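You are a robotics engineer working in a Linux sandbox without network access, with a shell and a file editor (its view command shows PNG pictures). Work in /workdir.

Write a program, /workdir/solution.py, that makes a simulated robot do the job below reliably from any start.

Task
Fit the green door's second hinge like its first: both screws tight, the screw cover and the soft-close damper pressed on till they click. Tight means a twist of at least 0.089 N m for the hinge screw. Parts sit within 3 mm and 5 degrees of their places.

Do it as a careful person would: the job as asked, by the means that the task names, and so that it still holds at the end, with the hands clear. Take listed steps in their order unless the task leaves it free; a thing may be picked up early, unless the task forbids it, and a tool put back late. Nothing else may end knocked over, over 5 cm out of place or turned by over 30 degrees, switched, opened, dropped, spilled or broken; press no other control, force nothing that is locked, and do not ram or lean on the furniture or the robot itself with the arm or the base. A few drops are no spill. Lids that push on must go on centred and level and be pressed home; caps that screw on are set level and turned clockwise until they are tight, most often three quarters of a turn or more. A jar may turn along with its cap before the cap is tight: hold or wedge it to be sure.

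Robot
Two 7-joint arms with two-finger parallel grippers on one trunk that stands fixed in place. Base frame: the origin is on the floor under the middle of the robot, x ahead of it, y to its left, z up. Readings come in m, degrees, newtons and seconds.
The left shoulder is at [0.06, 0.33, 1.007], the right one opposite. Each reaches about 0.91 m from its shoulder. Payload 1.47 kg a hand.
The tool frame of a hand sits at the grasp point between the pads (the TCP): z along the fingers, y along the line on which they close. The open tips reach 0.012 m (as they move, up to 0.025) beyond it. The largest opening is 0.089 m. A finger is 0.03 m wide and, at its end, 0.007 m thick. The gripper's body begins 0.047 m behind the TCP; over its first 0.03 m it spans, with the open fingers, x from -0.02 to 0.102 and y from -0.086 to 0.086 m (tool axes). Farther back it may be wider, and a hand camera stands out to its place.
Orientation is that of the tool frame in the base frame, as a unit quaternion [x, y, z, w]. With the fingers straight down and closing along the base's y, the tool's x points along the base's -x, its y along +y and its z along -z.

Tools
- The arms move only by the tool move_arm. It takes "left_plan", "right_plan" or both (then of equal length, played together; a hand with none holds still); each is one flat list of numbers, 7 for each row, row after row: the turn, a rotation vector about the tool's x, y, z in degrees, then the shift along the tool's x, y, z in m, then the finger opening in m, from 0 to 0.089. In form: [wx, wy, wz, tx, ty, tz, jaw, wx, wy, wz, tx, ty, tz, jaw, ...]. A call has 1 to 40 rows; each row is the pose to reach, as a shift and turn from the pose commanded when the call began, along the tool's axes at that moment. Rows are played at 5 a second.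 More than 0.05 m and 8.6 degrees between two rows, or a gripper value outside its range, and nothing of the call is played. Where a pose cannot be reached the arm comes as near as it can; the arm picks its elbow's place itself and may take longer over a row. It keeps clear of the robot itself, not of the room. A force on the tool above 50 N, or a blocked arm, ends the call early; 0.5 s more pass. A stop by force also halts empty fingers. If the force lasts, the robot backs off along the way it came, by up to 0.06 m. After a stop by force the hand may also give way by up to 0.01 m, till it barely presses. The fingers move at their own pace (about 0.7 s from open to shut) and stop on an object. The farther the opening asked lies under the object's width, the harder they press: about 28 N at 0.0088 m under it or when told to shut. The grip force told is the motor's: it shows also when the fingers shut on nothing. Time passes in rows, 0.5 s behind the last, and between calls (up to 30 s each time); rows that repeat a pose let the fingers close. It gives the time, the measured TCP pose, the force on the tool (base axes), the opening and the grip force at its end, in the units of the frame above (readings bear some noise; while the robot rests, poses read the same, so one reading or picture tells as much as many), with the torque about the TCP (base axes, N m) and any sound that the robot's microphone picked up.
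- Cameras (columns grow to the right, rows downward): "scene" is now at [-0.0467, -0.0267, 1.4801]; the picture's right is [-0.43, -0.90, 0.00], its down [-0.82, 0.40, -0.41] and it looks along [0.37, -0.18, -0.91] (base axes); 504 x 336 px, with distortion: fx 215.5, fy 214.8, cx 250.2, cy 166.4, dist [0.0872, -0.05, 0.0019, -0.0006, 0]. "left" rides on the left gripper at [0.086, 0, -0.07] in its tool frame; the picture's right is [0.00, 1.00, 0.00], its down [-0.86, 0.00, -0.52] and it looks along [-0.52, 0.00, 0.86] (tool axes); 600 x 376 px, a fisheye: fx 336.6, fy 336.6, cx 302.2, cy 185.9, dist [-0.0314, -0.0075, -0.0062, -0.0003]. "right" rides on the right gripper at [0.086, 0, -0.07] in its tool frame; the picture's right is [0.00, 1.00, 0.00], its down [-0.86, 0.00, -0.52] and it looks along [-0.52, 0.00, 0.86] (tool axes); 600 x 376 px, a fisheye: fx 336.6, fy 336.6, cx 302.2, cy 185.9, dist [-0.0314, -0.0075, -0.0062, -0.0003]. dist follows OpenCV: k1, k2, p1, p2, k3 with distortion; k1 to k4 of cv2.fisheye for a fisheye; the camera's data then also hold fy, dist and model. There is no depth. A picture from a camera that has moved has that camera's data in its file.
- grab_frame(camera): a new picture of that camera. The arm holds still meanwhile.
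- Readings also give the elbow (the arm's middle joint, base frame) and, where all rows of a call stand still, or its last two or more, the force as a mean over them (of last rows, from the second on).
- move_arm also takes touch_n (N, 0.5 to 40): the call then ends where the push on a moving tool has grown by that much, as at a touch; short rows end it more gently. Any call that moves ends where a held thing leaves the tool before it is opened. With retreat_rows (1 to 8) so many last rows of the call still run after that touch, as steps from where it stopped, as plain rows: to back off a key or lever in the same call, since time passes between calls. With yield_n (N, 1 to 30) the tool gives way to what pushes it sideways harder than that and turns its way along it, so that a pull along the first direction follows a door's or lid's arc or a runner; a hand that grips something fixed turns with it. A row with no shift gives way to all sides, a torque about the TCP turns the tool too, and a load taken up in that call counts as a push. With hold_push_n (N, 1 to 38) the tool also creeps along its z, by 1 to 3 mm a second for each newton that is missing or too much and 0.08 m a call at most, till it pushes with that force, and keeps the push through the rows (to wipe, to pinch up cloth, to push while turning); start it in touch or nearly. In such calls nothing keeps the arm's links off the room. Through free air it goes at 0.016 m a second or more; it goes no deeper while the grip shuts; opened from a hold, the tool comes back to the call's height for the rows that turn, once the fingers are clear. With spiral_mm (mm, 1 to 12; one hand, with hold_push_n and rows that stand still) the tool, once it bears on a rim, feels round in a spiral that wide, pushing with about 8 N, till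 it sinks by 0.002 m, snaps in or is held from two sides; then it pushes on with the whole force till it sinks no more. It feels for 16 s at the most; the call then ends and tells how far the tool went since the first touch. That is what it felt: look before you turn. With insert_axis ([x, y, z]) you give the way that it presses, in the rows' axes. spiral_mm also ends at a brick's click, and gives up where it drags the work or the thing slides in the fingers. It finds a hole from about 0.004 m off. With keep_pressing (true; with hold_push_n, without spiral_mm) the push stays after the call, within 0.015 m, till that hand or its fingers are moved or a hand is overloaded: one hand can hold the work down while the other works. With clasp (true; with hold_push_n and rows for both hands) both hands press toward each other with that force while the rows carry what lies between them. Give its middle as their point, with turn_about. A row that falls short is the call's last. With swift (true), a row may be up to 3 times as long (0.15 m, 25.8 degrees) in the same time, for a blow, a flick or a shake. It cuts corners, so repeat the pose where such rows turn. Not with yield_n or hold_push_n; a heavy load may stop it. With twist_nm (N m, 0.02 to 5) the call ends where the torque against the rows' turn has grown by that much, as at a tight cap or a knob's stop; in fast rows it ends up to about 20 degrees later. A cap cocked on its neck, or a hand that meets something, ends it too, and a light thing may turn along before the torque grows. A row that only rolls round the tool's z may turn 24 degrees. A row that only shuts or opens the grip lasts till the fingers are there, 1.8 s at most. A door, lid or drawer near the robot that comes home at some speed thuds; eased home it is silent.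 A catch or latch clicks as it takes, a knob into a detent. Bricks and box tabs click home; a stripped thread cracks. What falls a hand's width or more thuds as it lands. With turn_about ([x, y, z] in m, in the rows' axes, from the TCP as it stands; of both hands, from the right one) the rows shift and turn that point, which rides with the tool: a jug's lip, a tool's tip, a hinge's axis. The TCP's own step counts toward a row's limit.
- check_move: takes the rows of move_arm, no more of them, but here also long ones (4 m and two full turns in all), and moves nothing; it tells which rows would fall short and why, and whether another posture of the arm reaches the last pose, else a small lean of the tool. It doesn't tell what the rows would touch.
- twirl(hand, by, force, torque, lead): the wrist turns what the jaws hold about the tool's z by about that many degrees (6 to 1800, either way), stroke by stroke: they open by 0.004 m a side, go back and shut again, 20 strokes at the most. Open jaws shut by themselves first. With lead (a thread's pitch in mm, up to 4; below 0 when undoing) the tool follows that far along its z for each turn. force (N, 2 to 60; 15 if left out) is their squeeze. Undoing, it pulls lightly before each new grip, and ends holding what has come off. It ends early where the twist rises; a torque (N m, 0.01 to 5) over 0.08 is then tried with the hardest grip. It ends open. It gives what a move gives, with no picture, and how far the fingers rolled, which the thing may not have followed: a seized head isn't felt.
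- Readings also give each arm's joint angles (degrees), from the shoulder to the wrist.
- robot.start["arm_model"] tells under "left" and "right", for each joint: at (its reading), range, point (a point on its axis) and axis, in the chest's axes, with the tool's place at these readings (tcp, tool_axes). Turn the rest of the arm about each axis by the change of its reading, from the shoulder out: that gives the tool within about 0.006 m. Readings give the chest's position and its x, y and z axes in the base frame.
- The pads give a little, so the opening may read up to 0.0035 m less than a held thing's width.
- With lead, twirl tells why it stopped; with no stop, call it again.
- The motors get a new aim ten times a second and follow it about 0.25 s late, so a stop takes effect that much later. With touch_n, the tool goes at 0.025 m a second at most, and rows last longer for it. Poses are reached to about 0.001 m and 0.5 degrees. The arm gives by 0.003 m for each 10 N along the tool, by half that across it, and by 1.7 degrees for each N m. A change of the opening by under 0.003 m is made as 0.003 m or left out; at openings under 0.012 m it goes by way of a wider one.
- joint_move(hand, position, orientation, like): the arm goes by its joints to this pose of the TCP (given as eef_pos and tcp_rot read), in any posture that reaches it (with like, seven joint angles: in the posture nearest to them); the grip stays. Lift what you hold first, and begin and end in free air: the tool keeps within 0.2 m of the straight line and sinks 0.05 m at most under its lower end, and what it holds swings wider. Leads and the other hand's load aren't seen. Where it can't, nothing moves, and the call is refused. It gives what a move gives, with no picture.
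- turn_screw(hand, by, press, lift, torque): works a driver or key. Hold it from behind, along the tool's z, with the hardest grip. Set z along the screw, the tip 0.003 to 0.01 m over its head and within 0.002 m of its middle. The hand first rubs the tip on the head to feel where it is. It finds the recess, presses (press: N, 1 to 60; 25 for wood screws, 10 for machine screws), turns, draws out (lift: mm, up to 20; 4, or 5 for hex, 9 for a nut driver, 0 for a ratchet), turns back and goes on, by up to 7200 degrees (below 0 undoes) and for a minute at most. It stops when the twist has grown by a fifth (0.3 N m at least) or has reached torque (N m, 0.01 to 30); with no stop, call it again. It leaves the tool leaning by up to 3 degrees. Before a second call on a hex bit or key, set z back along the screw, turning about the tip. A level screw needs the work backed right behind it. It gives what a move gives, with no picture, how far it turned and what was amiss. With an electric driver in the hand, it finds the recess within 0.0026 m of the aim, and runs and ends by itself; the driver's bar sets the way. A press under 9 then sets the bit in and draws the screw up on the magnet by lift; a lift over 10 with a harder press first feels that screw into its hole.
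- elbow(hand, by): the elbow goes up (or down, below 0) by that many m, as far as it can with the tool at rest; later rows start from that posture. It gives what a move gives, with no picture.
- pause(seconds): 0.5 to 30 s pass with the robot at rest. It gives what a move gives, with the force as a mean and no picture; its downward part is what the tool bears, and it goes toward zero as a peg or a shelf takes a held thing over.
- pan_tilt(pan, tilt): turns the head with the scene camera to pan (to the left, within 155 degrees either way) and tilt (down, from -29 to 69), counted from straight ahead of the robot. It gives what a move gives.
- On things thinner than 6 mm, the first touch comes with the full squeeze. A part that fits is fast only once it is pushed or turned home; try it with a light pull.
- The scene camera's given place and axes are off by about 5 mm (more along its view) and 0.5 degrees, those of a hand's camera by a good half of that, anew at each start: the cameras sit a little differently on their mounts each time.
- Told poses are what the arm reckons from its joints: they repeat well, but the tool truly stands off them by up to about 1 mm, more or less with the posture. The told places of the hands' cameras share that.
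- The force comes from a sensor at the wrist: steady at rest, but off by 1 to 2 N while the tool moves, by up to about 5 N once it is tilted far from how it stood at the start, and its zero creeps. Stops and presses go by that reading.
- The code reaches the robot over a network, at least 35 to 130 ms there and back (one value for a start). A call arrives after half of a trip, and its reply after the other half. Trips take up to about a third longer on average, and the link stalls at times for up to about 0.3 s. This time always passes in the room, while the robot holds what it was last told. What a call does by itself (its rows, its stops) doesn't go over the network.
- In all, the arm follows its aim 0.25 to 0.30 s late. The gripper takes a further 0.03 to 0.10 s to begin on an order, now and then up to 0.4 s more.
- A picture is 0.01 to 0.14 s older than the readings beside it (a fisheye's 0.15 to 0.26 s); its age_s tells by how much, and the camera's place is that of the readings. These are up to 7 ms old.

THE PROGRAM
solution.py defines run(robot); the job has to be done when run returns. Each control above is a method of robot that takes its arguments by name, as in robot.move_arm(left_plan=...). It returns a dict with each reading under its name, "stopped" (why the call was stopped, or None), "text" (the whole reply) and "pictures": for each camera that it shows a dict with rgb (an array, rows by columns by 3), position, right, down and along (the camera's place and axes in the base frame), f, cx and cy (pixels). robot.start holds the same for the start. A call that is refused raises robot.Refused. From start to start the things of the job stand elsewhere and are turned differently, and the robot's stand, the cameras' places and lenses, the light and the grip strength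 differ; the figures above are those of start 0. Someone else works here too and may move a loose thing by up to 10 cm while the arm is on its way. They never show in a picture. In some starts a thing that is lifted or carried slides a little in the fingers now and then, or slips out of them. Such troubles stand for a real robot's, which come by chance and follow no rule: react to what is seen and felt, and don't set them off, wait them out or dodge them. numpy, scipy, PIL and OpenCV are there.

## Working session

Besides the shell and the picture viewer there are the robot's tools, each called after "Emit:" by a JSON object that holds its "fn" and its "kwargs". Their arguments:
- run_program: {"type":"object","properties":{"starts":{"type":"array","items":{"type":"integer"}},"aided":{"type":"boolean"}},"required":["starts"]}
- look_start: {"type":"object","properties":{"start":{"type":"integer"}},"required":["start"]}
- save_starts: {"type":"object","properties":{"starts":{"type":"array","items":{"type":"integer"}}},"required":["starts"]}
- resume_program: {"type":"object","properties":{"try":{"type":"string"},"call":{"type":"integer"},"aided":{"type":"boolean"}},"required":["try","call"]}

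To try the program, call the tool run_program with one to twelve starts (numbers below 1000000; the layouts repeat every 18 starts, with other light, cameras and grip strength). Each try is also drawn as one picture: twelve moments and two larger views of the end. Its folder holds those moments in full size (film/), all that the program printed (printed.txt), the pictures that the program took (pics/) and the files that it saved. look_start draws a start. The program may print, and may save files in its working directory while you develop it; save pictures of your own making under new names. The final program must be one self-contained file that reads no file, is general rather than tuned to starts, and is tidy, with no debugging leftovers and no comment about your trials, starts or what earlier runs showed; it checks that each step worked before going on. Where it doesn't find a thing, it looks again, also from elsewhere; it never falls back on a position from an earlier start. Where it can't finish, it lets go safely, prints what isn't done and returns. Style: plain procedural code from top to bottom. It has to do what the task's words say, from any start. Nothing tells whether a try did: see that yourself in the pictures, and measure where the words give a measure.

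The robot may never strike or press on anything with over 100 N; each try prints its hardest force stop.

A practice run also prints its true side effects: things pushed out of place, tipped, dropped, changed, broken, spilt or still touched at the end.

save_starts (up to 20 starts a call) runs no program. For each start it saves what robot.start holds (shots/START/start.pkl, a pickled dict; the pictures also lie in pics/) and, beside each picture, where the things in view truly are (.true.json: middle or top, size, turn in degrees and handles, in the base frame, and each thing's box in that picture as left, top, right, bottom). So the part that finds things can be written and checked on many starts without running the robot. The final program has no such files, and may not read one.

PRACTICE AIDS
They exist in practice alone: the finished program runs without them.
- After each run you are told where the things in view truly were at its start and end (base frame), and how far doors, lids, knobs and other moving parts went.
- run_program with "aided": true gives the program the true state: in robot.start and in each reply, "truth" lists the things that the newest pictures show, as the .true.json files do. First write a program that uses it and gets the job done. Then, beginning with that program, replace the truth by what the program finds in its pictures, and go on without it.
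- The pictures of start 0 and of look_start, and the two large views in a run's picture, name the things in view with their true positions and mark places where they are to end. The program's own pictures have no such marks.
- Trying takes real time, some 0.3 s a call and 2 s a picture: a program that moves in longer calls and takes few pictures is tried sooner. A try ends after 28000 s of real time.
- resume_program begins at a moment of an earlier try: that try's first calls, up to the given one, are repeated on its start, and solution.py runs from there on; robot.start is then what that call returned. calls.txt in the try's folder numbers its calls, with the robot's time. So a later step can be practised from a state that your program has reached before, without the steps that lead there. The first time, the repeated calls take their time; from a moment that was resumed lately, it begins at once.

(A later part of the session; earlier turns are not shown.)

```bash
cd /workdir; cat src/30_search.py src/40_motion.py src/50_world.py
```

```text
# ---------------------------------------------------------------- searching the pictures

def open_pixels(view, shape, above):
    """A picture that is 1 where the view is free of the fingers and of the known things that rise above a height."""
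    free = np.zeros(view["rgb"].shape[:2], np.uint8)
    free[3:-3, 3:-3] = 1
    for boxes, pose in screens(view, shape):
        if top_of({"boxes": boxes}, pose) > above:
            for box in grown(boxes, 0.001):
                pixels = project(view, apply(pose, box_points(box, 0.02)))
                cv2.fillConvexPoly(free, cv2.convexHull(pixels.round().astype(np.int32)), 0)
    return cv2.erode(free, np.ones((5, 5), np.uint8)).astype(np.float32)


def around(place, reach):
    return place[0] - reach, place[0] + reach, place[1] - reach, place[1] + reach


def level_grid(area, cell, height):
    xs, ys = np.arange(area[0], area[1], cell), np.arange(area[2], area[3], cell)
    return np.stack(np.meshgrid(xs, ys, [height], indexing="ij"), -1)[:, :, 0]


def from_above(view, grid, cell):
    """The picture laid out on a level grid, smoothed to the grid's fineness, and the pixels that it came from."""
    pixels = project(view, grid)
    coarse = 0.45 * cell * view["f"] / max(lens_pose(view)[2, 3] - grid[0, 0, 2], 0.03)
    return sample(cv2.GaussianBlur(view["tone"], (0, 0), coarse), pixels), pixels


def edge_maps(views, masks, grid, cell):
    """For eight directions: how clearly the views agree on an edge that runs that way at each spot of a level grid."""
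    total, seen = np.zeros((8,) + grid.shape[:2], np.float32), np.full(grid.shape[:2], 0.5, np.float32)
    for view, mask in zip(views, masks):
        image, pixels = from_above(view, grid, cell)
        free, level = sample(mask, pixels), np.linalg.norm(image, axis=2) + 25.0
        a, b = cv2.Sobel(image, -1, 0, 1, scale=0.125), cv2.Sobel(image, -1, 1, 0, scale=0.125)
        aa, ab, bb = ((p * q).sum(2) / level ** 2 for p, q in ((a, a), (a, b), (b, b)))
        across = [np.sqrt(np.maximum(aa * np.sin(t) ** 2 - ab * np.sin(2 * t) + bb * np.cos(t) ** 2, 0))
                  for t in np.arange(8, dtype=np.float32) * np.float32(np.pi / 8)]
        for k in range(8):
            strength = 1 - np.exp(-np.maximum(across[k] - 1.2 * across[k - 4] - 0.006, 0) / 0.035)
            total[k] += free * cv2.dilate(strength, cv2.getStructuringElement(cv2.MORPH_CROSS, (3, 3)))
        seen += free
    return total / seen


def top_edges(shape, rest, count=90):
    """Up to `count` samples of the edges that a model in this resting pose shows from above, in the bench's axes."""
    edges = outline(shape, apply(inv(rest), rest[:3, 3] + [0, 0, 5.0]))
    edges = np.c_[apply(rest, edges[:, :3]), edges[:, 3:6] @ rest[:3, :3].T, edges[:, 6]]
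    edges = edges[(edges[:, 6] >= 0.5) & (np.abs(edges[:, 5]) < 0.6)]
    return edges[np.unique(np.linspace(0, len(edges) - 1, count).astype(int))]


def search(shape, rests, views, area, cell, turns, count=4):
    """Tries a model at every spot of an area, in each resting pose and turn. Returns the likeliest poses."""
    top, storey, maps = top_of(shape, rests[0]), 3 * cell, {}
    masks = [open_pixels(view, shape, top) for view in views]
    size = level_grid(area, cell, top).shape[:2]
    best, choice, tried = np.zeros(size, np.float32), np.zeros(size, int), []
    for rest in rests:
        edges = top_edges(shape, rest)
        middle = (edges[:, :3].max(0) + edges[:, :3].min(0)) / 2 * [1, 1, 0]
        levels = np.round((edges[:, 2] - top) / storey).astype(int)
        for level in set(levels) - set(maps):
            maps[level] = edge_maps(views, masks, level_grid(area, cell, top + level * storey), cell)
        rim = int(np.linalg.norm(edges[:, :2] - middle[:2], axis=1).max() / cell) + 2
        padded = {level: np.pad(maps[level], ((0, 0), (rim, rim), (rim, rim))) for level in set(levels)}
        for degrees in turns:
            spin = turn("z", degrees) @ shift(*-middle)
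            offsets = np.round(apply(spin, edges[:, :3])[:, :2] / cell).astype(int) + rim
            bins = np.round((np.degrees(np.arctan2(edges[:, 4], edges[:, 3])) + degrees) / 22.5).astype(int) % 8
            score = np.zeros(size, np.float32)
            for (i, j), level, k in zip(offsets, levels, bins):
                score += padded[level][k, i:i + size[0], j:j + size[1]]
            score /= len(edges)
            choice[score > best] = len(tried)
            best = np.maximum(best, score)
            tried.append(spin @ rest)
    peaks = np.argwhere((best == ndimage.maximum_filter(best, 5)) & (best > 0.05))
    peaks = peaks[np.argsort(-best[tuple(peaks.T)])[:count]]
    return [shift(area[0] + i * cell, area[2] + j * cell) @ tried[choice[i, j]] for i, j in peaks]


def specks(views, area, height, count=8):
    """The spots of a level where most views show something small on a plain ground, the strongest first."""
    grid, layers = level_grid(area, MM, height), []
    for view in views:
        image, pixels = from_above(view, grid, MM)
        ground = cv2.medianBlur(image.astype(np.uint8), 21).astype(np.float32)
        odd = np.linalg.norm(image - ground, axis=2) / (np.linalg.norm(ground, axis=2) + 25.0)
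        free = sample(open_pixels(view, None, height), pixels)
        share = cv2.GaussianBlur(free, (0, 0), 2.5)
        layers.append(np.where(share > 0.6, cv2.GaussianBlur(odd * free, (0, 0), 2.5) / np.maximum(share, 0.6), np.inf))
    layers = np.sort(layers, axis=0)
    seen = np.isfinite(layers).sum(0)
    strength = np.where(seen > 1, np.take_along_axis(layers, (seen // 3)[None], 0)[0], 0.0)
    peaks = np.argwhere((strength == ndimage.maximum_filter(strength, 17)) & (strength > 0.03))
    spots = grid[tuple(peaks[np.argsort(-strength[tuple(peaks.T)])].T)]
    return [spot for spot in spots if room_at(spot[None], columns=False) > 0.002][:count]


def glitter(views, screw):
    """How much more fine light and shade the pictures show within a screw's outline than round it (0 to 1)."""
    rims = [apply(screw, np.vstack([arc((x, 0, 0), radius, axis=0)[:, :3] for x in ends]))
            for ends, radius in (((-3.5, 0), 4.2), ((0, 12), 2.1))]
    marks = []
    for view in views:
        free, body = open_pixels(view, SCREW, screw[2, 3] - 0.002) > 0, np.zeros(view["rgb"].shape[:2], np.uint8)
        for rim in rims:
            cv2.fillConvexPoly(body, cv2.convexHull(project(view, rim).round().astype(np.int32)), 1)
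        fineness = view["f"] * MM / np.linalg.norm(lens_pose(view)[:3, 3] - screw[:3, 3])
        away = cv2.distanceTransform(1 - body, cv2.DIST_L2, 3) / fineness
        inner, ring = free & (body > 0), free & (away > 3) & (away < 7)
        if inner.sum() > max(10, 0.6 * body.sum()) and ring.sum() > 0.5 * inner.sum():
            smooth = cv2.GaussianBlur(view["tone"], (0, 0), 1.5 * fineness)
            busy = np.minimum(np.linalg.norm(view["tone"] - smooth, axis=2) / (np.linalg.norm(smooth, axis=2) + 25) / 0.15, 1)
            marks.append(busy[inner].mean() - busy[ring].mean())
    return float(np.median(marks)) if marks else 0.0


def resting_poses(name, floor):
    """How a thing can lie on a level at this height."""
    if name == "hinge":
        tilts = np.radians([19, 9, -1, -12])
        return [shift(z=floor + 0.0115 * np.cos(t) + 0.0175 * abs(np.sin(t))) @ turn("y", -np.degrees(t)) for t in tilts]
    if name in SCREWS:
        return [shift(z=floor + 0.0041) @ turn("y", 12.5)]
    return [shift(z=floor - SHAPES[name]["boxes"][:, 0, 2].min())]


def best_fit(shape, views, guesses, freedom, reaches=(5, 4, 3, 2, 1.5, 1.5)):
    fits = [fit_pose(shape, views, guess, freedom, reaches) for guess in guesses]
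    return max(fits, key=lambda fit: fit[1], default=(np.eye(4), 0.0))


def locate(name, views, area, floor):
    """The best pose of a thing that lies on this level within the area, and the share of edges that confirm it."""
    shape, rests = SHAPES[name], resting_poses(name, floor)
    if name in SCREWS:
        guesses = search(shape, rests, views, area, 0.0006, range(0, 360, 12), 3)
        guesses += [turn_about(guess, [0.004, 0, 0], 180) for guess in guesses]
        pose, share = best_fit(shape, views, guesses, (2, 2, 0.5, 0.1, 0.7, 10), (3, 2, 1.5, 1.5))
        return pose, 0.55 * (share + glitter(views, pose)) if share else 0.0
    guesses = search(shape, rests, views, area, 0.0015, range(0, 360 if name in ("hinge", "damper") else 180, 4))
    if name == "damper":
        guesses += [guess @ turn("z", 180) for guess in guesses[:2]]
    return best_fit(shape, views, guesses, (3, 3, 3, 6, 6, 4) if name == "hinge" else (3, 3, 0.7, 0.5, 0.5, 4))


def turn_about(pose, point, degrees):
    """The pose turned about the vertical through one of its own points."""
    centre = apply(pose, point)
    return shift(*centre) @ turn("z", degrees) @ shift(*-centre) @ pose

# ---------------------------------------------------------------- moving the arms

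def note(reply, *hands):
    """Keeps a reply as the last reading. The hands named are taken to be commanded to where they now are."""
    STATE["reading"] = reply
    STATE["aim"].update({hand: tool_pose(hand) for hand in hands})
    return reply


def tool_pose(hand):
    reading = STATE["reading"]
    return frame(reading[hand + "_eef_pos"], Rotation.from_quat(reading[hand + "_tcp_rot"]).as_matrix())


def opening(hand):
    return float(STATE["reading"][hand + "_gripper_width"])


def facing_of(pose):
    """The heading that the camera's side has once the tool's lean is taken out."""
    lean = Rotation.align_vectors([[0, 0, -1.0]], [pose[:3, 2]])[0]
    return heading(lean.apply(pose[:3, 0]))


def twist_of(hand, pose):
    """About what the last joint has to give for this pose: 0 with the camera facing away from the shoulder."""
    wrist = apply(pose, [0, 0, -0.22])
    return wrap(heading(wrist - SHOULDER[hand]) - facing_of(pose))


def swing(hand, start, end):
    """The turn about the vertical from one pose to the other that keeps the last joint off its end stops."""
    bearings = [heading(apply(pose, [0, 0, -0.22]) - SHOULDER[hand]) for pose in (start, end)]
    return wrap(bearings[1] - bearings[0]) - (twist_of(hand, end) - twist_of(hand, start))


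def between(hand, start, end, stride=0.04, degrees=8.0):
    """Evenly spaced poses from start (left out) to end."""
    spin = swing(hand, start, end)
    if abs(wrap(spin)) < 30 and np.linalg.norm(end[:3, 3] - start[:3, 3]) < 0.05 and abs(spin) > 320:
        spin = wrap(spin)
    lean = Rotation.from_matrix((inv(turn("z", spin) @ start) @ end)[:3, :3]).as_rotvec()
    way = end[:3, 3] - start[:3, 3]
    count = int(np.ceil(max(1, np.linalg.norm(way) / stride, (abs(spin) + np.degrees(np.linalg.norm(lean))) / degrees)))
    return [frame(start[:3, 3] + t * way, (turn("z", t * spin) @ start @ nudge(np.r_[0, 0, 0, t * lean]))[:3, :3])
            for t in np.arange(1, count + 1) / count]


def rows_for(hand, poses, jaw):
    start, rows = inv(STATE["aim"][hand]), []
    for pose in poses:
        step = start @ pose
        rows += [*Rotation.from_matrix(step[:3, :3]).as_rotvec(degrees=True), *step[:3, 3], jaw]
    return [float(value) for value in rows]


def play(robot, hand, poses, jaw=None, **options):
    """Sends the hand through these poses. Returns the last reply."""
    if jaw is not None:
        STATE["jaw"][hand] = float(np.clip(jaw, 0.0, OPEN))
    for first in range(0, len(poses), 38):
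        leg = poses[first:first + 38]
        if note(robot.move_arm(**{hand + "_plan": rows_for(hand, leg, STATE["jaw"][hand])}, **options), hand)["stopped"]:
            break
        distance, angle = miss(hand, leg[-1])
        if distance < 0.0015 and angle < 1.5 and "hold_push_n" not in options:
            # The arm lands with some scatter about its command, so only a part of the miss is believed.
            STATE["aim"][hand] = leg[-1] @ nudge(0.3 * as_six(inv(leg[-1]) @ tool_pose(hand)))
    return STATE["reading"]


def miss(hand, goal):
    error = inv(goal) @ tool_pose(hand)
    return np.linalg.norm(error[:3, 3]), angle_of(error)


def move(robot, hand, *stops, jaw=None, stride=0.04, rest=1, **options):
    """Moves in straight legs through the stops. Tells whether the hand got there."""
    poses = [STATE["aim"][hand]]
    for stop in stops:
        poses += between(hand, poses[-1], stop, stride)
    reply = play(robot, hand, poses[1:] + poses[-1:] * rest, jaw, **options)
    distance, angle = miss(hand, stops[-1])
    return not reply["stopped"] and distance < 0.004 and angle < 2.0


def set_jaw(robot, hand, jaw):
    play(robot, hand, [STATE["aim"][hand]] * 2, jaw)
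    return opening(hand)


def look(robot, hand):
    picture = robot.grab_frame(camera=hand)["pictures"][hand]
    return make_view(picture, hand, tool_pose(hand), opening(hand), [STATE["held"][hand]] if hand in STATE["held"] else [])


def take_posture(robot, hand, pose):
    """Goes by the joints, high above the bench, into the plain elbow-up posture."""
    sign = 1 if hand == "right" else -1
    like = [sign * heading(pose[:3, 3] - SHOULDER[hand]), -20, 0, 120, 0, 75, sign * twist_of(hand, pose)]
    note(robot.joint_move(hand=hand, position=pose[:3, 3].tolist(), like=[float(v) for v in like],
                          orientation=Rotation.from_matrix(pose[:3, :3]).as_quat().tolist()), hand)


# ---------------------------------------------------------------- keeping clear of things

def room_at(points, things=None, columns=True):
    """The least distance from the points to the known things. With `columns` the space under a thing counts as taken."""
    room = 0.1
    for name, pose in (STATE["things"] if things is None else things).items():
        boxes, local = SHAPES[name]["boxes"].copy(), apply(inv(pose), points)
        if columns and pose[2, 2] > 0.7:
            boxes[:, 0, 2] = -1.0
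        near = ((local > boxes[:, 0].min(0) - room) & (local < boxes[:, 1].max(0) + room)).all(1)
        room = min(room, box_distance(boxes, local[near]).min(initial=room))
    return room


def hand_points(*jaws, held=None):
    """Points over the fingers at these openings, over the gripper's body with 8 mm to spare, and over a held thing."""
    points = [box_points(box, 0.008 if k > 3 else 0.005) for jaw in jaws for k, box in enumerate(finger_boxes(jaw))]
    points += [box_points(box, 0.022) for box in grown(HAND_BODY["boxes"], 0.008)]
    if held:
        points += [apply(held[1], box_points(box, 0.008)) for box in SHAPES[held[0]]["boxes"]]
    return np.vstack(points)


def at_height(pose, height):
    return shift(z=height - pose[2, 3]) @ pose


def arrive(robot, hand, *stops, **options):
    """Moves through free air, with a second go for what a long way leaves over; anything but a clean arrival is a setback."""
    there = move(robot, hand, *stops, **options)
    if not STATE["reading"]["stopped"] and miss(hand, stops[-1])[0] > 0.0025:
        there = move(robot, hand, stops[-1])
    if not there:
        raise Setback(f"the {hand} hand did not get there: {STATE['reading']['stopped'] or 'out of reach'}")


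def travel(robot, hand, goal, jaw=None):
    """Lifts the hand as far as the things on the way need, takes it across and lowers it to the goal."""
    start, points = tool_pose(hand), hand_points(opening(hand), jaw or opening(hand), held=STATE["held"].get(hand))
    needed = min(0.012, max(room_at(apply(start, points)), room_at(apply(goal, points))) - 0.002)
    for height in np.arange(max(start[2, 3], goal[2, 3]), 1.2, 0.012):
        over = [at_height(start, height), at_height(goal, height)]
        if all(room_at(apply(pose, points)) > max(needed, 0.003) for pose in between(hand, *over, stride=0.02)):
            break
    if height > start[2, 3] + 0.001 and jaw is not None:
        arrive(robot, hand, over[0])
    arrive(robot, hand, *[pose for pose in over if height > min(start[2, 3], goal[2, 3]) + 0.001], goal, jaw=jaw, rest=2)


def parking(hand):
    side = np.sign(SHOULDER[hand][1])
    return upright((0.25, side * 0.52, 1.1), side * 45)


def park(robot, hand):
    if miss(hand, parking(hand))[0] > 0.02:
        travel(robot, hand, parking(hand))


def give_way_to(robot, hand):
    park(robot, HANDS[1 - HANDS.index(hand)])


def strain(hand, tool):
    """A cost for how awkward a tool pose is for an arm; infinite where it is out of its easy range."""
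    outward = unit((tool[:3, 3] - SHOULDER[hand]) * [1, 1, 0])
    wrist = apply(tool, [0, 0, -0.247]) - 0.076 * outward - SHOULDER[hand]
    span, twist, lean = np.linalg.norm(wrist), abs(twist_of(hand, tool)), np.degrees(np.arcsin(tool[:3, 2] @ outward))
    if not 0.13 < span < 0.625 or twist > 158 or lean > 20 or tilt_of(tool) > 30:
        return np.inf
    return (twist / 130) ** 4 + (span / 0.56) ** 8 + (0.17 / span) ** 6 + (tilt_of(tool) / 20) ** 2


# ---------------------------------------------------------------- finding the things

# Stops for pictures (hand, x, y, facing): in the base frame, from the driver, and from the door's bore.
HIGH_LOOKS = (("left", 0.40, 0.16, 0), ("left", 0.40, 0.0, -90),
              ("right", 0.40, -0.26, 0), ("right", 0.40, -0.06, 90), ("right", 0.34, -0.18, 155))
DRIVER_LOOKS = (("right", -0.10, 0.04, 150), ("right", -0.02, 0.09, 90), ("right", -0.03, 0.0, 0))
LOW_LOOKS = (("right", -0.11, -0.13, 155), ("right", -0.11, 0.10, 180), ("left", -0.11, -0.06, 180), ("left", -0.11, 0.20, -165))
FURTHER_LOOKS = (("right", -0.10, -0.21, 20), ("right", -0.07, -0.05, 90), ("right", -0.07, 0.06, 0), ("right", 0.04, 0.03, 120),
                 ("left", -0.06, 0.10, -90), ("left", -0.07, 0.26, 0), ("left", -0.08, 0.30, 90), ("left", 0.04, 0.12, -120))


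def look_round(robot, looks, origin, height):
    """Takes a picture from each stop (hand, x, y, facing) that is clear and can be reached."""
    views = []
    for hand, x, y, facing in looks:
        stop = upright((origin[0] + x, origin[1] + y, height), facing)
        while room_at(apply(stop, hand_points(OPEN))) < 0.015:
            stop = shift(z=0.02) @ stop
        give_way_to(robot, hand)
        try:
            travel(robot, hand, stop, OPEN)
        except Setback as setback:
            print(setback)
        views.append(look(robot, hand))
    return views


def bench_area():
    x, y = STATE["things"]["door"][:2, 3]
    return x - 0.203, x + 0.18, y - 0.266, y + 0.38


def set_door(door):
    STATE["things"].update({"door": door, "fittings": door, "keep off": door})
    STATE["bench"] = door[2, 3] - 0.022


def colour_share(views, points, channel):
    """For each point, the share of the views that show it strongly red (0), green (1) or blue (2)."""
    votes, seen = np.zeros(points.shape[:-1]), np.full(points.shape[:-1], 0.5)
    for view in views:
        pixels = project(view, points)
        colour = sample(view["tone"], pixels)
        votes += inside_picture(view, pixels) & (colour[..., channel] > 1.3 * np.delete(colour, channel, -1).max(-1) + 8)
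        seen += inside_picture(view, pixels)
    return votes / seen


def find_driver(robot, views):
    """Finds the blue driver in these views, looks at it from nearer by and measures it and its block."""
    things, bench = STATE["things"], STATE["bench"]
    things.pop("driver", None), things.pop("tool block", None)
    grids = np.array([level_grid((0.25, 0.7, -0.48, 0.45), 0.004, bench + height) for height in (0.13, 0.16, 0.19, 0.215)])
    blue = cv2.GaussianBlur(colour_share(views, grids, 2).mean(0), (0, 0), 3)
    spot = grids[0].reshape(-1, 3)[blue.argmax()]
    views = views + look_round(robot, DRIVER_LOOKS, spot, 1.05)
    guesses = search(DRIVER, [shift(z=bench + 0.006)], views, around(spot, 0.03), 0.001, range(-45, 45, 5), 3)
    driver, share = best_fit(DRIVER, views, [guess @ turn("z", a) for guess in guesses for a in (0, 90)], (2, 2, 1, 0.7, 0.7, 6))
    if share > SURE:
        ends = apply(driver, [[[side * x, 0, 0.105] for x in (0.022, 0.025, 0.028)] for side in (-1, 1)])
        things["driver"] = driver @ turn("z", 180 * colour_share(views, ends, 0).mean(1).argmax())
        guesses = [shift(*driver[:2, 3], bench + 0.07) @ turn("z", heading(driver[:3, 0]) + a) for a in (0, -7, 7, -14, 14)]
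        things["tool block"] = best_fit(TOOL_BLOCK, views, guesses, (1, 1, 0.5, 0.2, 0.2, 4))[0]
        print("driver", round(share, 2), colour_share(views, ends, 0).mean(1), show(things["driver"]), show(things["tool block"]))


def lies_on_door(pose):
    local = apply(inv(STATE["things"]["door"]), pose[:3, 3])
    return local[2] > -0.004 and (local[:2] > DOOR["boxes"][0, 0, :2]).all() and (local[:2] < DOOR["boxes"][0, 1, :2]).all()


def find_screw(views, floor):
    """The surest screw that lies on a level and is not yet known, as (pose, share)."""
    fits = [locate(SCREWS[0], views, around(spot, 0.015), floor) for spot in specks(views, bench_area(), floor + 0.003)
            if floor == STATE["bench"] or lies_on_door(shift(*spot))]
    along = [[-0.003, 0, 0], [0.004, 0, 0], [0.011, 0, 0]]
    return max((fit for fit in fits if room_at(apply(fit[0], along), columns=False) > 0.001), key=lambda fit: fit[1], default=(None, 0.0))


def find_parts(robot, names, views=()):
    """Searches the bench, then the door's face, for these things; with more and more views where some are missing."""
    things, views = STATE["things"], list(views)
    for name in names:
        things.pop(name, None)
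    for looks, height in (((), 0), (LOW_LOOKS, 0.92), (FURTHER_LOOKS, 0.90), (FURTHER_LOOKS, 1.0)):
        views += look_round(robot, looks, things["door"][:2, 3], height)
        for floor in (STATE["bench"], things["door"][2, 3]) if views else ():
            for name in [name for name in names if name not in things]:
                pose, share = find_screw(views, floor) if name in SCREWS else locate(name, views, bench_area(), floor)
                print("found", name, round(share, 2), pose is not None and show(pose))
                if share > SURE and (floor == STATE["bench"] or lies_on_door(pose)):
                    things[name] = pose
        if all(name in things for name in names):
            return
    raise Setback("not to be seen: " + ", ".join(name for name in names if name not in things))


def survey(robot):
    """Finds the door, the driver and all parts, and calibrates the hands' cameras on the way."""
    for hand in HANDS:
        move(robot, hand, at_height(tool_pose(hand), 1.11), jaw=OPEN)
        take_posture(robot, hand, parking(hand))
    views = []
    for aside in (0.0, -0.1, 0.1):
        views += look_round(robot, HIGH_LOOKS, (0.0, aside), 1.05)
        calibrate(views, None, (20, 14, 10, 7, 4, 2))
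        guess = search(DOOR, [shift(z=0.762)], views, (0.2, 0.8, -0.45, 0.45), 0.002, range(-40, 41, 2), 1)[0]
        door = calibrate(views, guess, (10, 7, 5, 3, 2, 1.5))
        if fit_pose(DOOR, views, door, [1] * 6, (1.5,))[1] > 0.5:
            set_door(door)
            find_driver(robot, views)
        if "driver" in STATE["things"]:
            views += look_round(robot, LOW_LOOKS, door[:2, 3], 0.92)
            set_door(calibrate(views, door, (4, 3, 2, 1.5, 1.5)))
            return find_parts(robot, ("rack", "cup block") + LOOSE_PARTS, views)
    raise Setback("the door or the driver is not to be seen")
```

```bash
cd /workdir; cat src/60_pick.py src/70_steps.py src/90_run.py
```

```text
# ---------------------------------------------------------------- picking parts up and laying them down

def pinch(tips, spin, lean, width, roll=0):
    """A tool pose in a part's axes: the middle of the finger tips at `tips` (mm), closed on this width (mm)."""
    return (shift(*np.multiply(tips, MM)) @ turn("z", spin) @ FLIP @ turn("y", lean) @ turn("x", roll)
            @ shift(z=-tip_reach(width * MM) - (0.016 * np.sin(np.radians(abs(lean))) if tips[2] < 3 else 0)))


def grips(name):
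    """The ways to take a part: (tool pose in its axes, width in mm, cost, whether the part can be fitted from it)."""
    if name == "hinge":
        return [(pinch((x, 0, z), spin, lean, 16, roll), 16, abs(x + 40) / 15 + abs(z - 6) / 6 + spin / 200 + abs(roll) / 3, True)
                for x in (-40, -48, -57) for z in (6, 10.5) for spin in (0, 180) for lean in (0, 9, -9, 18, -18) for roll in (0, 7, -7)]
    if name == "damper":
        return ([(pinch((x, 0, z), spin, lean, 21.2), 21.2, abs(x) / 8 + (z - 8) / 8 + spin / 400 + abs(lean) / 15, True)
                 for x in (0, -7, 7) for z in (8, 13) for spin in (0, 180) for lean in (0, 12, -12, 22, -22)]
                + [(pinch((6.5, y, 8), spin, lean, 43.3), 43.3, 1 + abs(y) / 10, False)
                   for y in (0, -10, 10) for spin in (90, -90) for lean in (0, 15, -15)])
    if name == "cover":
        return ([(pinch((x, 0, 2), spin, 0, 61.4), 61.4, abs(x) / 6, True) for x in (0, -4, 4, -8, 8) for spin in (0, 180)]
                + [(pinch((0, y, 2), spin, lean, 16.2, roll), 16.2, abs(y) / 25 + abs(roll) / 3, False)
                   for y in (0, -12, 12, -24, 24, -34, 34) for spin in (90, -90) for lean in (0, 12, -12) for roll in (0, 7, -7)])
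    level = turn("y", -12.5)
    return ([(level @ pinch((x, 0, abs(roll) / 5 - 4.1), spin, 0, 5, roll), 4.6 if x > 15 else 9, abs(x - 21) / 30 + abs(roll) / 4,
              (x, spin, roll) == (21, 180, 0)) for x in (21, 9, 2, -5, -12) for spin in (0, 180) for roll in (0, 7, -7) if x < 15 or not roll]
            + [(level @ pinch((4, y, -4.1), spin, 0, 16), 16.5, 3 + abs(y) / 10, False) for y in (0, -6, 6, -11, 11) for spin in (90, -90)])


def seats_of(name):
    """The poses in which a part is to end; the cover may face either way."""
    if name in SCREWS:
        return []
    seat = STATE["things"]["door"] @ SEATS[name]
    return [seat, seat @ turn("z", 180)] if name == "cover" else [seat]


def grip_options(name, pose, things):
    """The better grips that the hands can take on a part lying so among these things, the best first."""
    ways, options = [], []
    for grip, width, cost, fits in grips(name):
        for hand in HANDS:
            then = min((strain(hand, seat @ grip) for seat in seats_of(name)), default=0.0 if hand == "left" else np.inf)
            final = fits and then < np.inf
            ways.append({"cost": cost + strain(hand, pose @ grip) + (then if final else 8.0), "hand": hand, "grip": grip,
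                         "tool": pose @ grip, "width": width * MM, "final": final})
    for way in sorted(ways, key=lambda way: way["cost"]):
        if way["cost"] >= min((option["cost"] + 1.5 for option in options), default=np.inf):
            break
        for play in (0.0094, 0.005) if name in SCREWS else (0.014, 0.007):
            jaw = max(way["width"] + play, 0.0125)
            points = apply(way["tool"], hand_points(jaw, way["width"]))
            room = room_at(points, things)
            if room > 0.001 and points[:, 2].min() > STATE["bench"] + (-0.001 if name in SCREWS else 0.001):
                options.append({**way, "cost": way["cost"] + 0.004 / room + 0.004 / play, "jaw": jaw})
    return sorted(options, key=lambda option: option["cost"])


def others_than(name):
    return {other: pose for other, pose in STATE["things"].items() if other != name}


def choose_grip(name, before=None):
    """The best grip on a part as it lies now; the one chosen before is kept unless another is clearly better."""
    options = grip_options(name, STATE["things"][name], others_than(name))
    if not options:
        raise Setback(f"there is no room to take the {name}")
    same = [option for option in options if before and option["hand"] == before["hand"]
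            and angle_of(inv(option["tool"]) @ before["tool"]) < 30 and option["cost"] < options[0]["cost"] + 1.5]
    return (same or options)[0]


def approach(robot, name):
    """Brings a hand to just above a part, looking at the part on the way. Returns the grip to take."""
    things, choice = STATE["things"], None
    for _ in range(4):
        choice, views = choose_grip(name, choice), []
        hand, start = choice["hand"], things[name]
        give_way_to(robot, hand)
        for lift in (0.075, 0.03):
            travel(robot, hand, shift(z=lift) @ choice["tool"], choice["jaw"])
            views.append(look(robot, hand))
            floor = things["door"][2, 3] if lies_on_door(start) else STATE["bench"]
            pose, share = locate(name, views[-1:], around(start[:3, 3], 0.03 if name in SCREWS else 0.085), floor)
            print(name, "seen", round(share, 2), show(pose))
            if share < SURE:
                find_parts(robot, [name])
                break
            things[name] = pose
            before, choice = choice, choose_grip(name, choice)
            if choice["hand"] != hand or angle_of(inv(choice["tool"]) @ before["tool"]) > 30:
                break
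        else:
            return choice
    raise Setback(f"the {name} does not hold still")


def feel_down(robot, hand, goal, touch, beyond=0.002, stride=0.004):
    """Goes down to a little beyond the goal or to the first touch. Returns how high above the goal the hand ends."""
    for _ in range(2):
        height = tool_pose(hand)[2, 3]
        move(robot, hand, shift(z=-beyond) @ goal, stride=stride, touch_n=touch)
        left = tool_pose(hand)[2, 3] - goal[2, 3]
        if left < 0.001 or height - tool_pose(hand)[2, 3] < 0.001:
            break
    return left


def check_hold(hand):
    if abs(opening(hand) - STATE["width"][hand]) > 0.003:
        raise Setback(f"the {hand} hand does not hold the {STATE['held'][hand][0]}")


def take(robot, name):
    """Picks a part up. Returns the grip."""
    choice = approach(robot, name)
    hand, tool = choice["hand"], choice["tool"]
    arrive(robot, hand, shift(z=0.02) @ tool, jaw=choice["jaw"])
    if feel_down(robot, hand, tool, 2.5, 0.003 if name in SCREWS else 0.0) > 0.002:
        arrive(robot, hand, shift(z=0.04) @ tool)
        raise Setback(f"the fingers met something on their way to the {name}")
    set_jaw(robot, hand, 0.0)
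    del STATE["things"][name]
    STATE["held"][hand], STATE["width"][hand] = (name, inv(choice["grip"])), choice["width"]
    check_hold(hand)
    arrive(robot, hand, shift(z=0.012) @ tool_pose(hand))
    check_hold(hand)
    return choice


def let_go(robot, hand, play=0.012, lift=0.035):
    """Opens a little and lifts the hand off what it held."""
    name, grip = STATE["held"].pop(hand)
    pose = tool_pose(hand) @ grip
    set_jaw(robot, hand, opening(hand) + play)
    STATE["things"][name] = pose
    arrive(robot, hand, shift(z=lift) @ tool_pose(hand))


def with_hinge_fitted(things):
    """The things as they will stand once the hinge is in its bore."""
    return {**things, "hinge": STATE["things"]["door"]}


def lay_down(robot, hand):
    """Lays the held part in an open spot in front of the door, turned so that it is easy to take for fitting."""
    name, grip = STATE["held"][hand]
    door, here = STATE["things"]["door"], tool_pose(hand)[:3, 3]
    crowd = [STATE["things"], with_hinge_fitted(STATE["things"])]
    rest = resting_poses(name, STATE["bench"])[0]
    centre = shift(*-apply(rest, SHAPES[name]["boxes"].mean((0, 1))) * [1, 1, 0])
    spots = [apply(door, [x, y, -0.02]) for x in np.arange(-0.15, -0.06, 0.015) for y in np.arange(-0.14, 0.3, 0.015)]
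    spots.sort(key=lambda spot: 0.03 * np.linalg.norm(spot - here) - min(0.06, *(room_at(spot[None], things) for things in crowd)))
    for spot in spots[:12]:
        poses = [shift(*spot[:2]) @ turn("z", degrees) @ centre @ rest for degrees in range(0, 360, 30)]
        points = hand_points(opening(hand) + 0.012, held=(name, grip))
        rated = [(strain(hand, pose @ inv(grip)) + options[0]["cost"], k) for k, pose in enumerate(poses)
                 if strain(hand, pose @ inv(grip)) < np.inf and room_at(apply(pose @ inv(grip), points)) > 0.005
                 for options in [grip_options(name, pose, crowd[name != "hinge"])] if options and options[0]["final"]]
        if rated:
            tool = poses[min(rated)[1]] @ inv(grip)
            travel(robot, hand, shift(z=0.012) @ tool)
            feel_down(robot, hand, tool, 2.5, 0.004)
            return let_go(robot, hand)
    raise Setback(f"there is no open spot for the {name}")


def fetch(robot, name):
    """Picks a part up with a grip from which it can be fitted, laying it elsewhere first if need be. Returns the hand."""
    for _ in range(3):
        choice = take(robot, name)
        if choice["final"]:
            return choice["hand"]
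        lay_down(robot, choice["hand"])
    raise Setback(f"the {name} cannot be taken the right way")


# ---------------------------------------------------------------- bringing a held part to its seat

# Sideways offsets (mm) at which a part is tried where it does not go in at once.
PECKS = ((0, 0), (0, 0), (0.9, 0), (-0.9, 0), (0, 0.9), (0, -0.9), (1.1, 1.1), (-1.1, -1.1), (1.1, -1.1), (-1.1, 1.1))


def see_held(view):
    """Measures how the held part sits in the fingers, also where it has slid or turned between them."""
    hand = view["hand"]
    name, grip = STATE["held"][hand]
    across = np.abs(grip[1, :3])
    freedom = np.r_[1.5 - 0.8 * across, 0.5 + 2.5 * across]
    pose, share = fit_pose(SHAPES[name], [view], view["tool"] @ grip, freedom)
    if share < 0.5:
        pads = shift(z=0.015)
        guesses = [view["tool"] @ pads @ shift(x * MM, 0, z * MM) @ turn("y", degrees) @ inv(pads) @ grip
                   for x in (0, -3, 3, -6, 6) for z in (0, -3, 3, 6) for degrees in (0, -8, 8, -16, 16)]
        pose, share = best_fit(SHAPES[name], [view], guesses, freedom)
    print("held", name, round(share, 2), show(inv(view["tool"] @ grip) @ pose))
    if share < SURE:
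        raise Setback(f"the {name} does not sit right in the fingers")
    STATE["held"][hand] = (name, inv(view["tool"]) @ pose)
    view["held"] = [STATE["held"][hand]]


def see_fixed(name, views):
    """Measures the door or the seated hinge again, as this hand's camera sees it from here."""
    pose, share = fit_pose(SHAPES[name], views, STATE["things"][name], (1.5, 1.5, 0.4, 0.05, 0.05, 0.5))
    print("fixed", name, round(share, 2), show(inv(STATE["things"][name]) @ pose))
    if share < SURE:
        raise Setback(f"the {name} is not where it was")
    return pose


def tool_for(hand, pose):
    """The tool pose that puts the held part at this pose."""
    return pose @ inv(STATE["held"][hand][1])


def hover(robot, hand, seat, work, back, up):
    """Shows the held part and the work to the hand's camera in one picture. Returns the seat as it is seen there."""
    tool = tool_for(hand, seat)
    travel(robot, hand, shift(*(-back * unit(tool[:3, 0] * [1, 1, 0]) + [0, 0, up])) @ tool)
    check_hold(hand)
    view = look(robot, hand)
    see_held(view)
    return see_fixed(work, [view]) @ inv(STATE["things"][work]) @ seat


def peck(robot, hand, seat, clear, entered, touch, stride=0.004):
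    """Lowers the held part from `clear` above its seat until it gets within `entered` of it, trying beside where it does not."""
    for x, y in PECKS:
        goal = shift(x * MM, y * MM) @ tool_for(hand, seat)
        arrive(robot, hand, shift(z=clear) @ goal, rest=2)
        left = feel_down(robot, hand, goal, touch, stride=stride)
        print("peck", x, y, round(left * 1000, 1), show(inv(seat) @ tool_pose(hand) @ STATE["held"][hand][1]))
        if left < entered:
            return
        arrive(robot, hand, at_height(tool_pose(hand), goal[2, 3] + clear))
    raise Setback(f"the {STATE['held'][hand][0]} does not go in")


# ---------------------------------------------------------------- the hinge

def clear_hinge_place(robot):
    """Moves the parts away that the fitted hinge would put out of reach."""
    for name in LOOSE_PARTS[1:]:
        now, later = (grip_options(name, STATE["things"][name], things)
                      for things in (others_than(name), with_hinge_fitted(others_than(name))))
        if now and (not later or later[0]["cost"] > now[0]["cost"] + 2):
            lay_down(robot, take(robot, name)["hand"])


def seat_hinge(robot):
    hand = fetch(robot, "hinge")
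    seat = hover(robot, hand, STATE["things"]["door"], "door", 0.03, 0.035)
    peck(robot, hand, seat, 0.018, 0.005, 2.5)
    let_go(robot, hand)
    pose, share = fit_pose(HINGE, [look(robot, hand)], seat, (1, 1, 1, 1, 3, 2))
    STATE["things"]["hinge"] = pose
    print("seated", round(share, 2), show(inv(seat) @ pose))


# ---------------------------------------------------------------- starting the screws by hand

HANDOVER = upright((0.34, 0.03, 0.87), -100)


def stood_up(screw, facing):
    """A screw at the same place with its point straight down, turned as a hand with this facing holds it."""
    return upright(screw[:3, 3], facing) @ turn("y", -90)


def hand_over(robot):
    """The left hand turns its screw head up, and the right hand takes it by the head."""
    name, facing = STATE["held"]["left"][0], facing_of(HANDOVER)
    travel(robot, "left", HANDOVER @ turn("y", 77.5))
    check_hold("left")
    see_held(look(robot, "left"))
    screw = tool_pose("left") @ STATE["held"]["left"][1]
    level = Rotation.align_vectors([[0, 0, -1.0]], [screw[:3, 0]])[0].as_matrix()
    arrive(robot, "left", tool_for("left", frame(screw[:3, 3], level @ screw[:3, :3])))
    screw = stood_up(tool_pose("left") @ STATE["held"]["left"][1], facing)
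    grip = shift(z=tip_reach(0.009) - 0.0015) @ turn("y", -90)
    travel(robot, "right", shift(z=0.02) @ screw @ inv(grip), 0.015)
    view = look(robot, "right")
    view["screens"] = [(finger_boxes(opening("left")), tool_pose("left"))]
    guesses = [screw @ shift(0, y * MM, z * MM) for y in (0, -1.5, 1.5) for z in (0, -1.5, 1.5)]
    seen, share = best_fit(SCREW, [view], guesses, (0.5, 1.5, 1.5, 0.01, 1, 1), (3, 2, 1.5, 1))
    print("offered", round(share, 2), show(inv(screw) @ seen))
    if share < SURE:
        raise Setback("the offered screw is not to be seen")
    goal = stood_up(seen, facing) @ inv(grip)
    arrive(robot, "right", shift(z=0.008) @ goal)
    left = feel_down(robot, "right", goal, 2, 0.004)
    print("left", left)
    arrive(robot, "right", at_height(goal, tool_pose("right")[2, 3] + 0.0015))
    set_jaw(robot, "right", 0.0)
    STATE["held"]["right"], STATE["width"]["right"] = (name, grip), 0.009
    check_hold("right")
    del STATE["held"]["left"]
    set_jaw(robot, "left", 0.02)
    arrive(robot, "right", shift(z=0.02) @ tool_pose("right"))
    arrive(robot, "left", tool_pose("left") @ shift(z=-0.17))
    park(robot, "left")


def is_fast(robot):
    """Takes the started screw by its head again and pulls lightly."""
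    if abs(set_jaw(robot, "right", 0.0) - 0.009) > 0.002:
        raise Setback("the screw has left the fingers")
    before, start = STATE["reading"]["right_force"][2], STATE["aim"]["right"]
    pull = before - play(robot, "right", [shift(z=0.0018) @ start] * 3)["right_force"][2]
    print("pull", pull)
    play(robot, "right", [start] * 2)
    return pull > 2.0


def start_screw(robot, k):
    """Stands a screw in its hole and gives it the first turns with the fingers."""
    name, hole = SCREWS[k], STATE["things"]["hinge"] @ HOLES[k]
    fetch(robot, name)
    hand_over(robot)
    for _ in range(3):
        seat = hover(robot, "right", stood_up(shift(z=0.012) @ hole, 100), "hinge", 0.0, 0.01)
        point = apply(STATE["held"]["right"][1], [0.012, 0, 0])
        STATE["held"]["right"] = (name, shift(*point) @ turn("y", -90) @ shift(x=-0.012))
        flange = shift(*unit((STATE["things"]["hinge"][:3, 3] - seat[:3, 3]) * [0, 1, 0]) * 0.006) @ tool_for("right", seat)
        arrive(robot, "right", shift(z=0.004) @ flange)
        level = feel_down(robot, "right", flange, 1.5, 0.003, 0.001)
        print("flange", level)
        arrive(robot, "right", shift(z=level + 0.003) @ flange)
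        peck(robot, "right", shift(z=level - 0.003) @ seat, 0.0055, 0.0017, 1.5, 0.001)
        play(robot, "right", [STATE["aim"]["right"]] * 10, hold_push_n=3)
        note(robot.twirl(hand="right", by=540, lead=1.8, force=15), "right")
        if is_fast(robot):
            let_go(robot, "right")
            STATE["things"][name] = stood_up(shift(z=STATE["things"][name][2, 3] - hole[2, 3]) @ hole, 0)
            return
    raise Setback(f"the {name} does not take")


# ---------------------------------------------------------------- the driver

def take_driver(robot):
    things, grip = STATE["things"], shift(z=0.18) @ FLIP
    give_way_to(robot, "right")
    travel(robot, "right", things["driver"] @ shift(z=0.09) @ grip, 0.07)
    pose, share = fit_pose(DRIVER, [look(robot, "right")], things["driver"], (1, 1, 0.3, 0.2, 0.2, 3))
    print("driver", share, show(pose))
    if share < SURE:
        raise Setback("the driver is not where it was")
    tool = upright(apply(pose, [0, 0, 0.18]), heading(pose[:3, 0]))
    arrive(robot, "right", shift(z=0.075) @ tool)
    if feel_down(robot, "right", tool, 4, 0.0) > 0.003:
        raise Setback("the fingers met something on their way to the driver")
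    set_jaw(robot, "right", 0.0)
    del things["driver"]
    STATE["held"]["right"], STATE["width"]["right"] = ("driver", grip), 0.042
    check_hold("right")
    arrive(robot, "right", shift(z=0.08) @ STATE["aim"]["right"], stride=0.01)


def tighten(robot, k):
    things, name = STATE["things"], SCREWS[k]
    head = shift(*things[name][:3, 3] + [0, 0, 0.004]) @ turn("z", facing_of(tool_pose("right")))
    head = hover(robot, "right", head, "hinge", 0.0, 0.025)
    arrive(robot, "right", tool_for("right", shift(z=0.005) @ head), rest=2)
    reply = note(robot.turn_screw(hand="right", by=3600, press=20, lift=4), "right")
    print(show(tool_pose("right") @ STATE["held"]["right"][1]), show(head), T(robot, "hinge screw"))
    things[name] = stood_up(things["hinge"] @ HOLES[k], 0)
    arrive(robot, "right", shift(z=0.03) @ tool_pose("right"))


def put_driver_back(robot):
    seat = hover(robot, "right", STATE["things"]["tool block"] @ shift(z=-0.064), "tool block", 0.015, 0.08)
    peck(robot, "right", seat, 0.07, 0.004, 4)
    let_go(robot, "right", 0.028, 0.09)


def tighten_screws(robot):
    take_driver(robot)
    for k in range(2):
        tighten(robot, k)
    put_driver_back(robot)


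# ---------------------------------------------------------------- the cover and the damper

def press_on(robot, name):
    hand = fetch(robot, name)
    seat = min(seats_of(name), key=lambda seat: strain(hand, tool_for(hand, seat)))
    seat = hover(robot, hand, seat, "hinge", 0.02, 0.025)


STEPS = [("find the things", survey), ("clear the hinge's place", clear_hinge_place), ("seat the hinge", seat_hinge),
         ("start the first screw", lambda robot: start_screw(robot, 0)), ("start the second screw", lambda robot: start_screw(robot, 1)),
         ("tighten the screws", tighten_screws), ("press the cover on", lambda robot: press_on(robot, "cover"))]

# ---------------------------------------------------------------- the job

def work(robot, steps):
    for title, step in steps:
        print("STEP", title)
        step(robot)


def run(robot):
    STATE.update({"jaw": dict.fromkeys(HANDS, OPEN), "mount": dict.fromkeys(HANDS, NOMINAL_MOUNT),
                  "things": {}, "held": {}, "width": {}, "aim": {}})
    note(robot.start, *HANDS)
    work(robot, STEPS)
```

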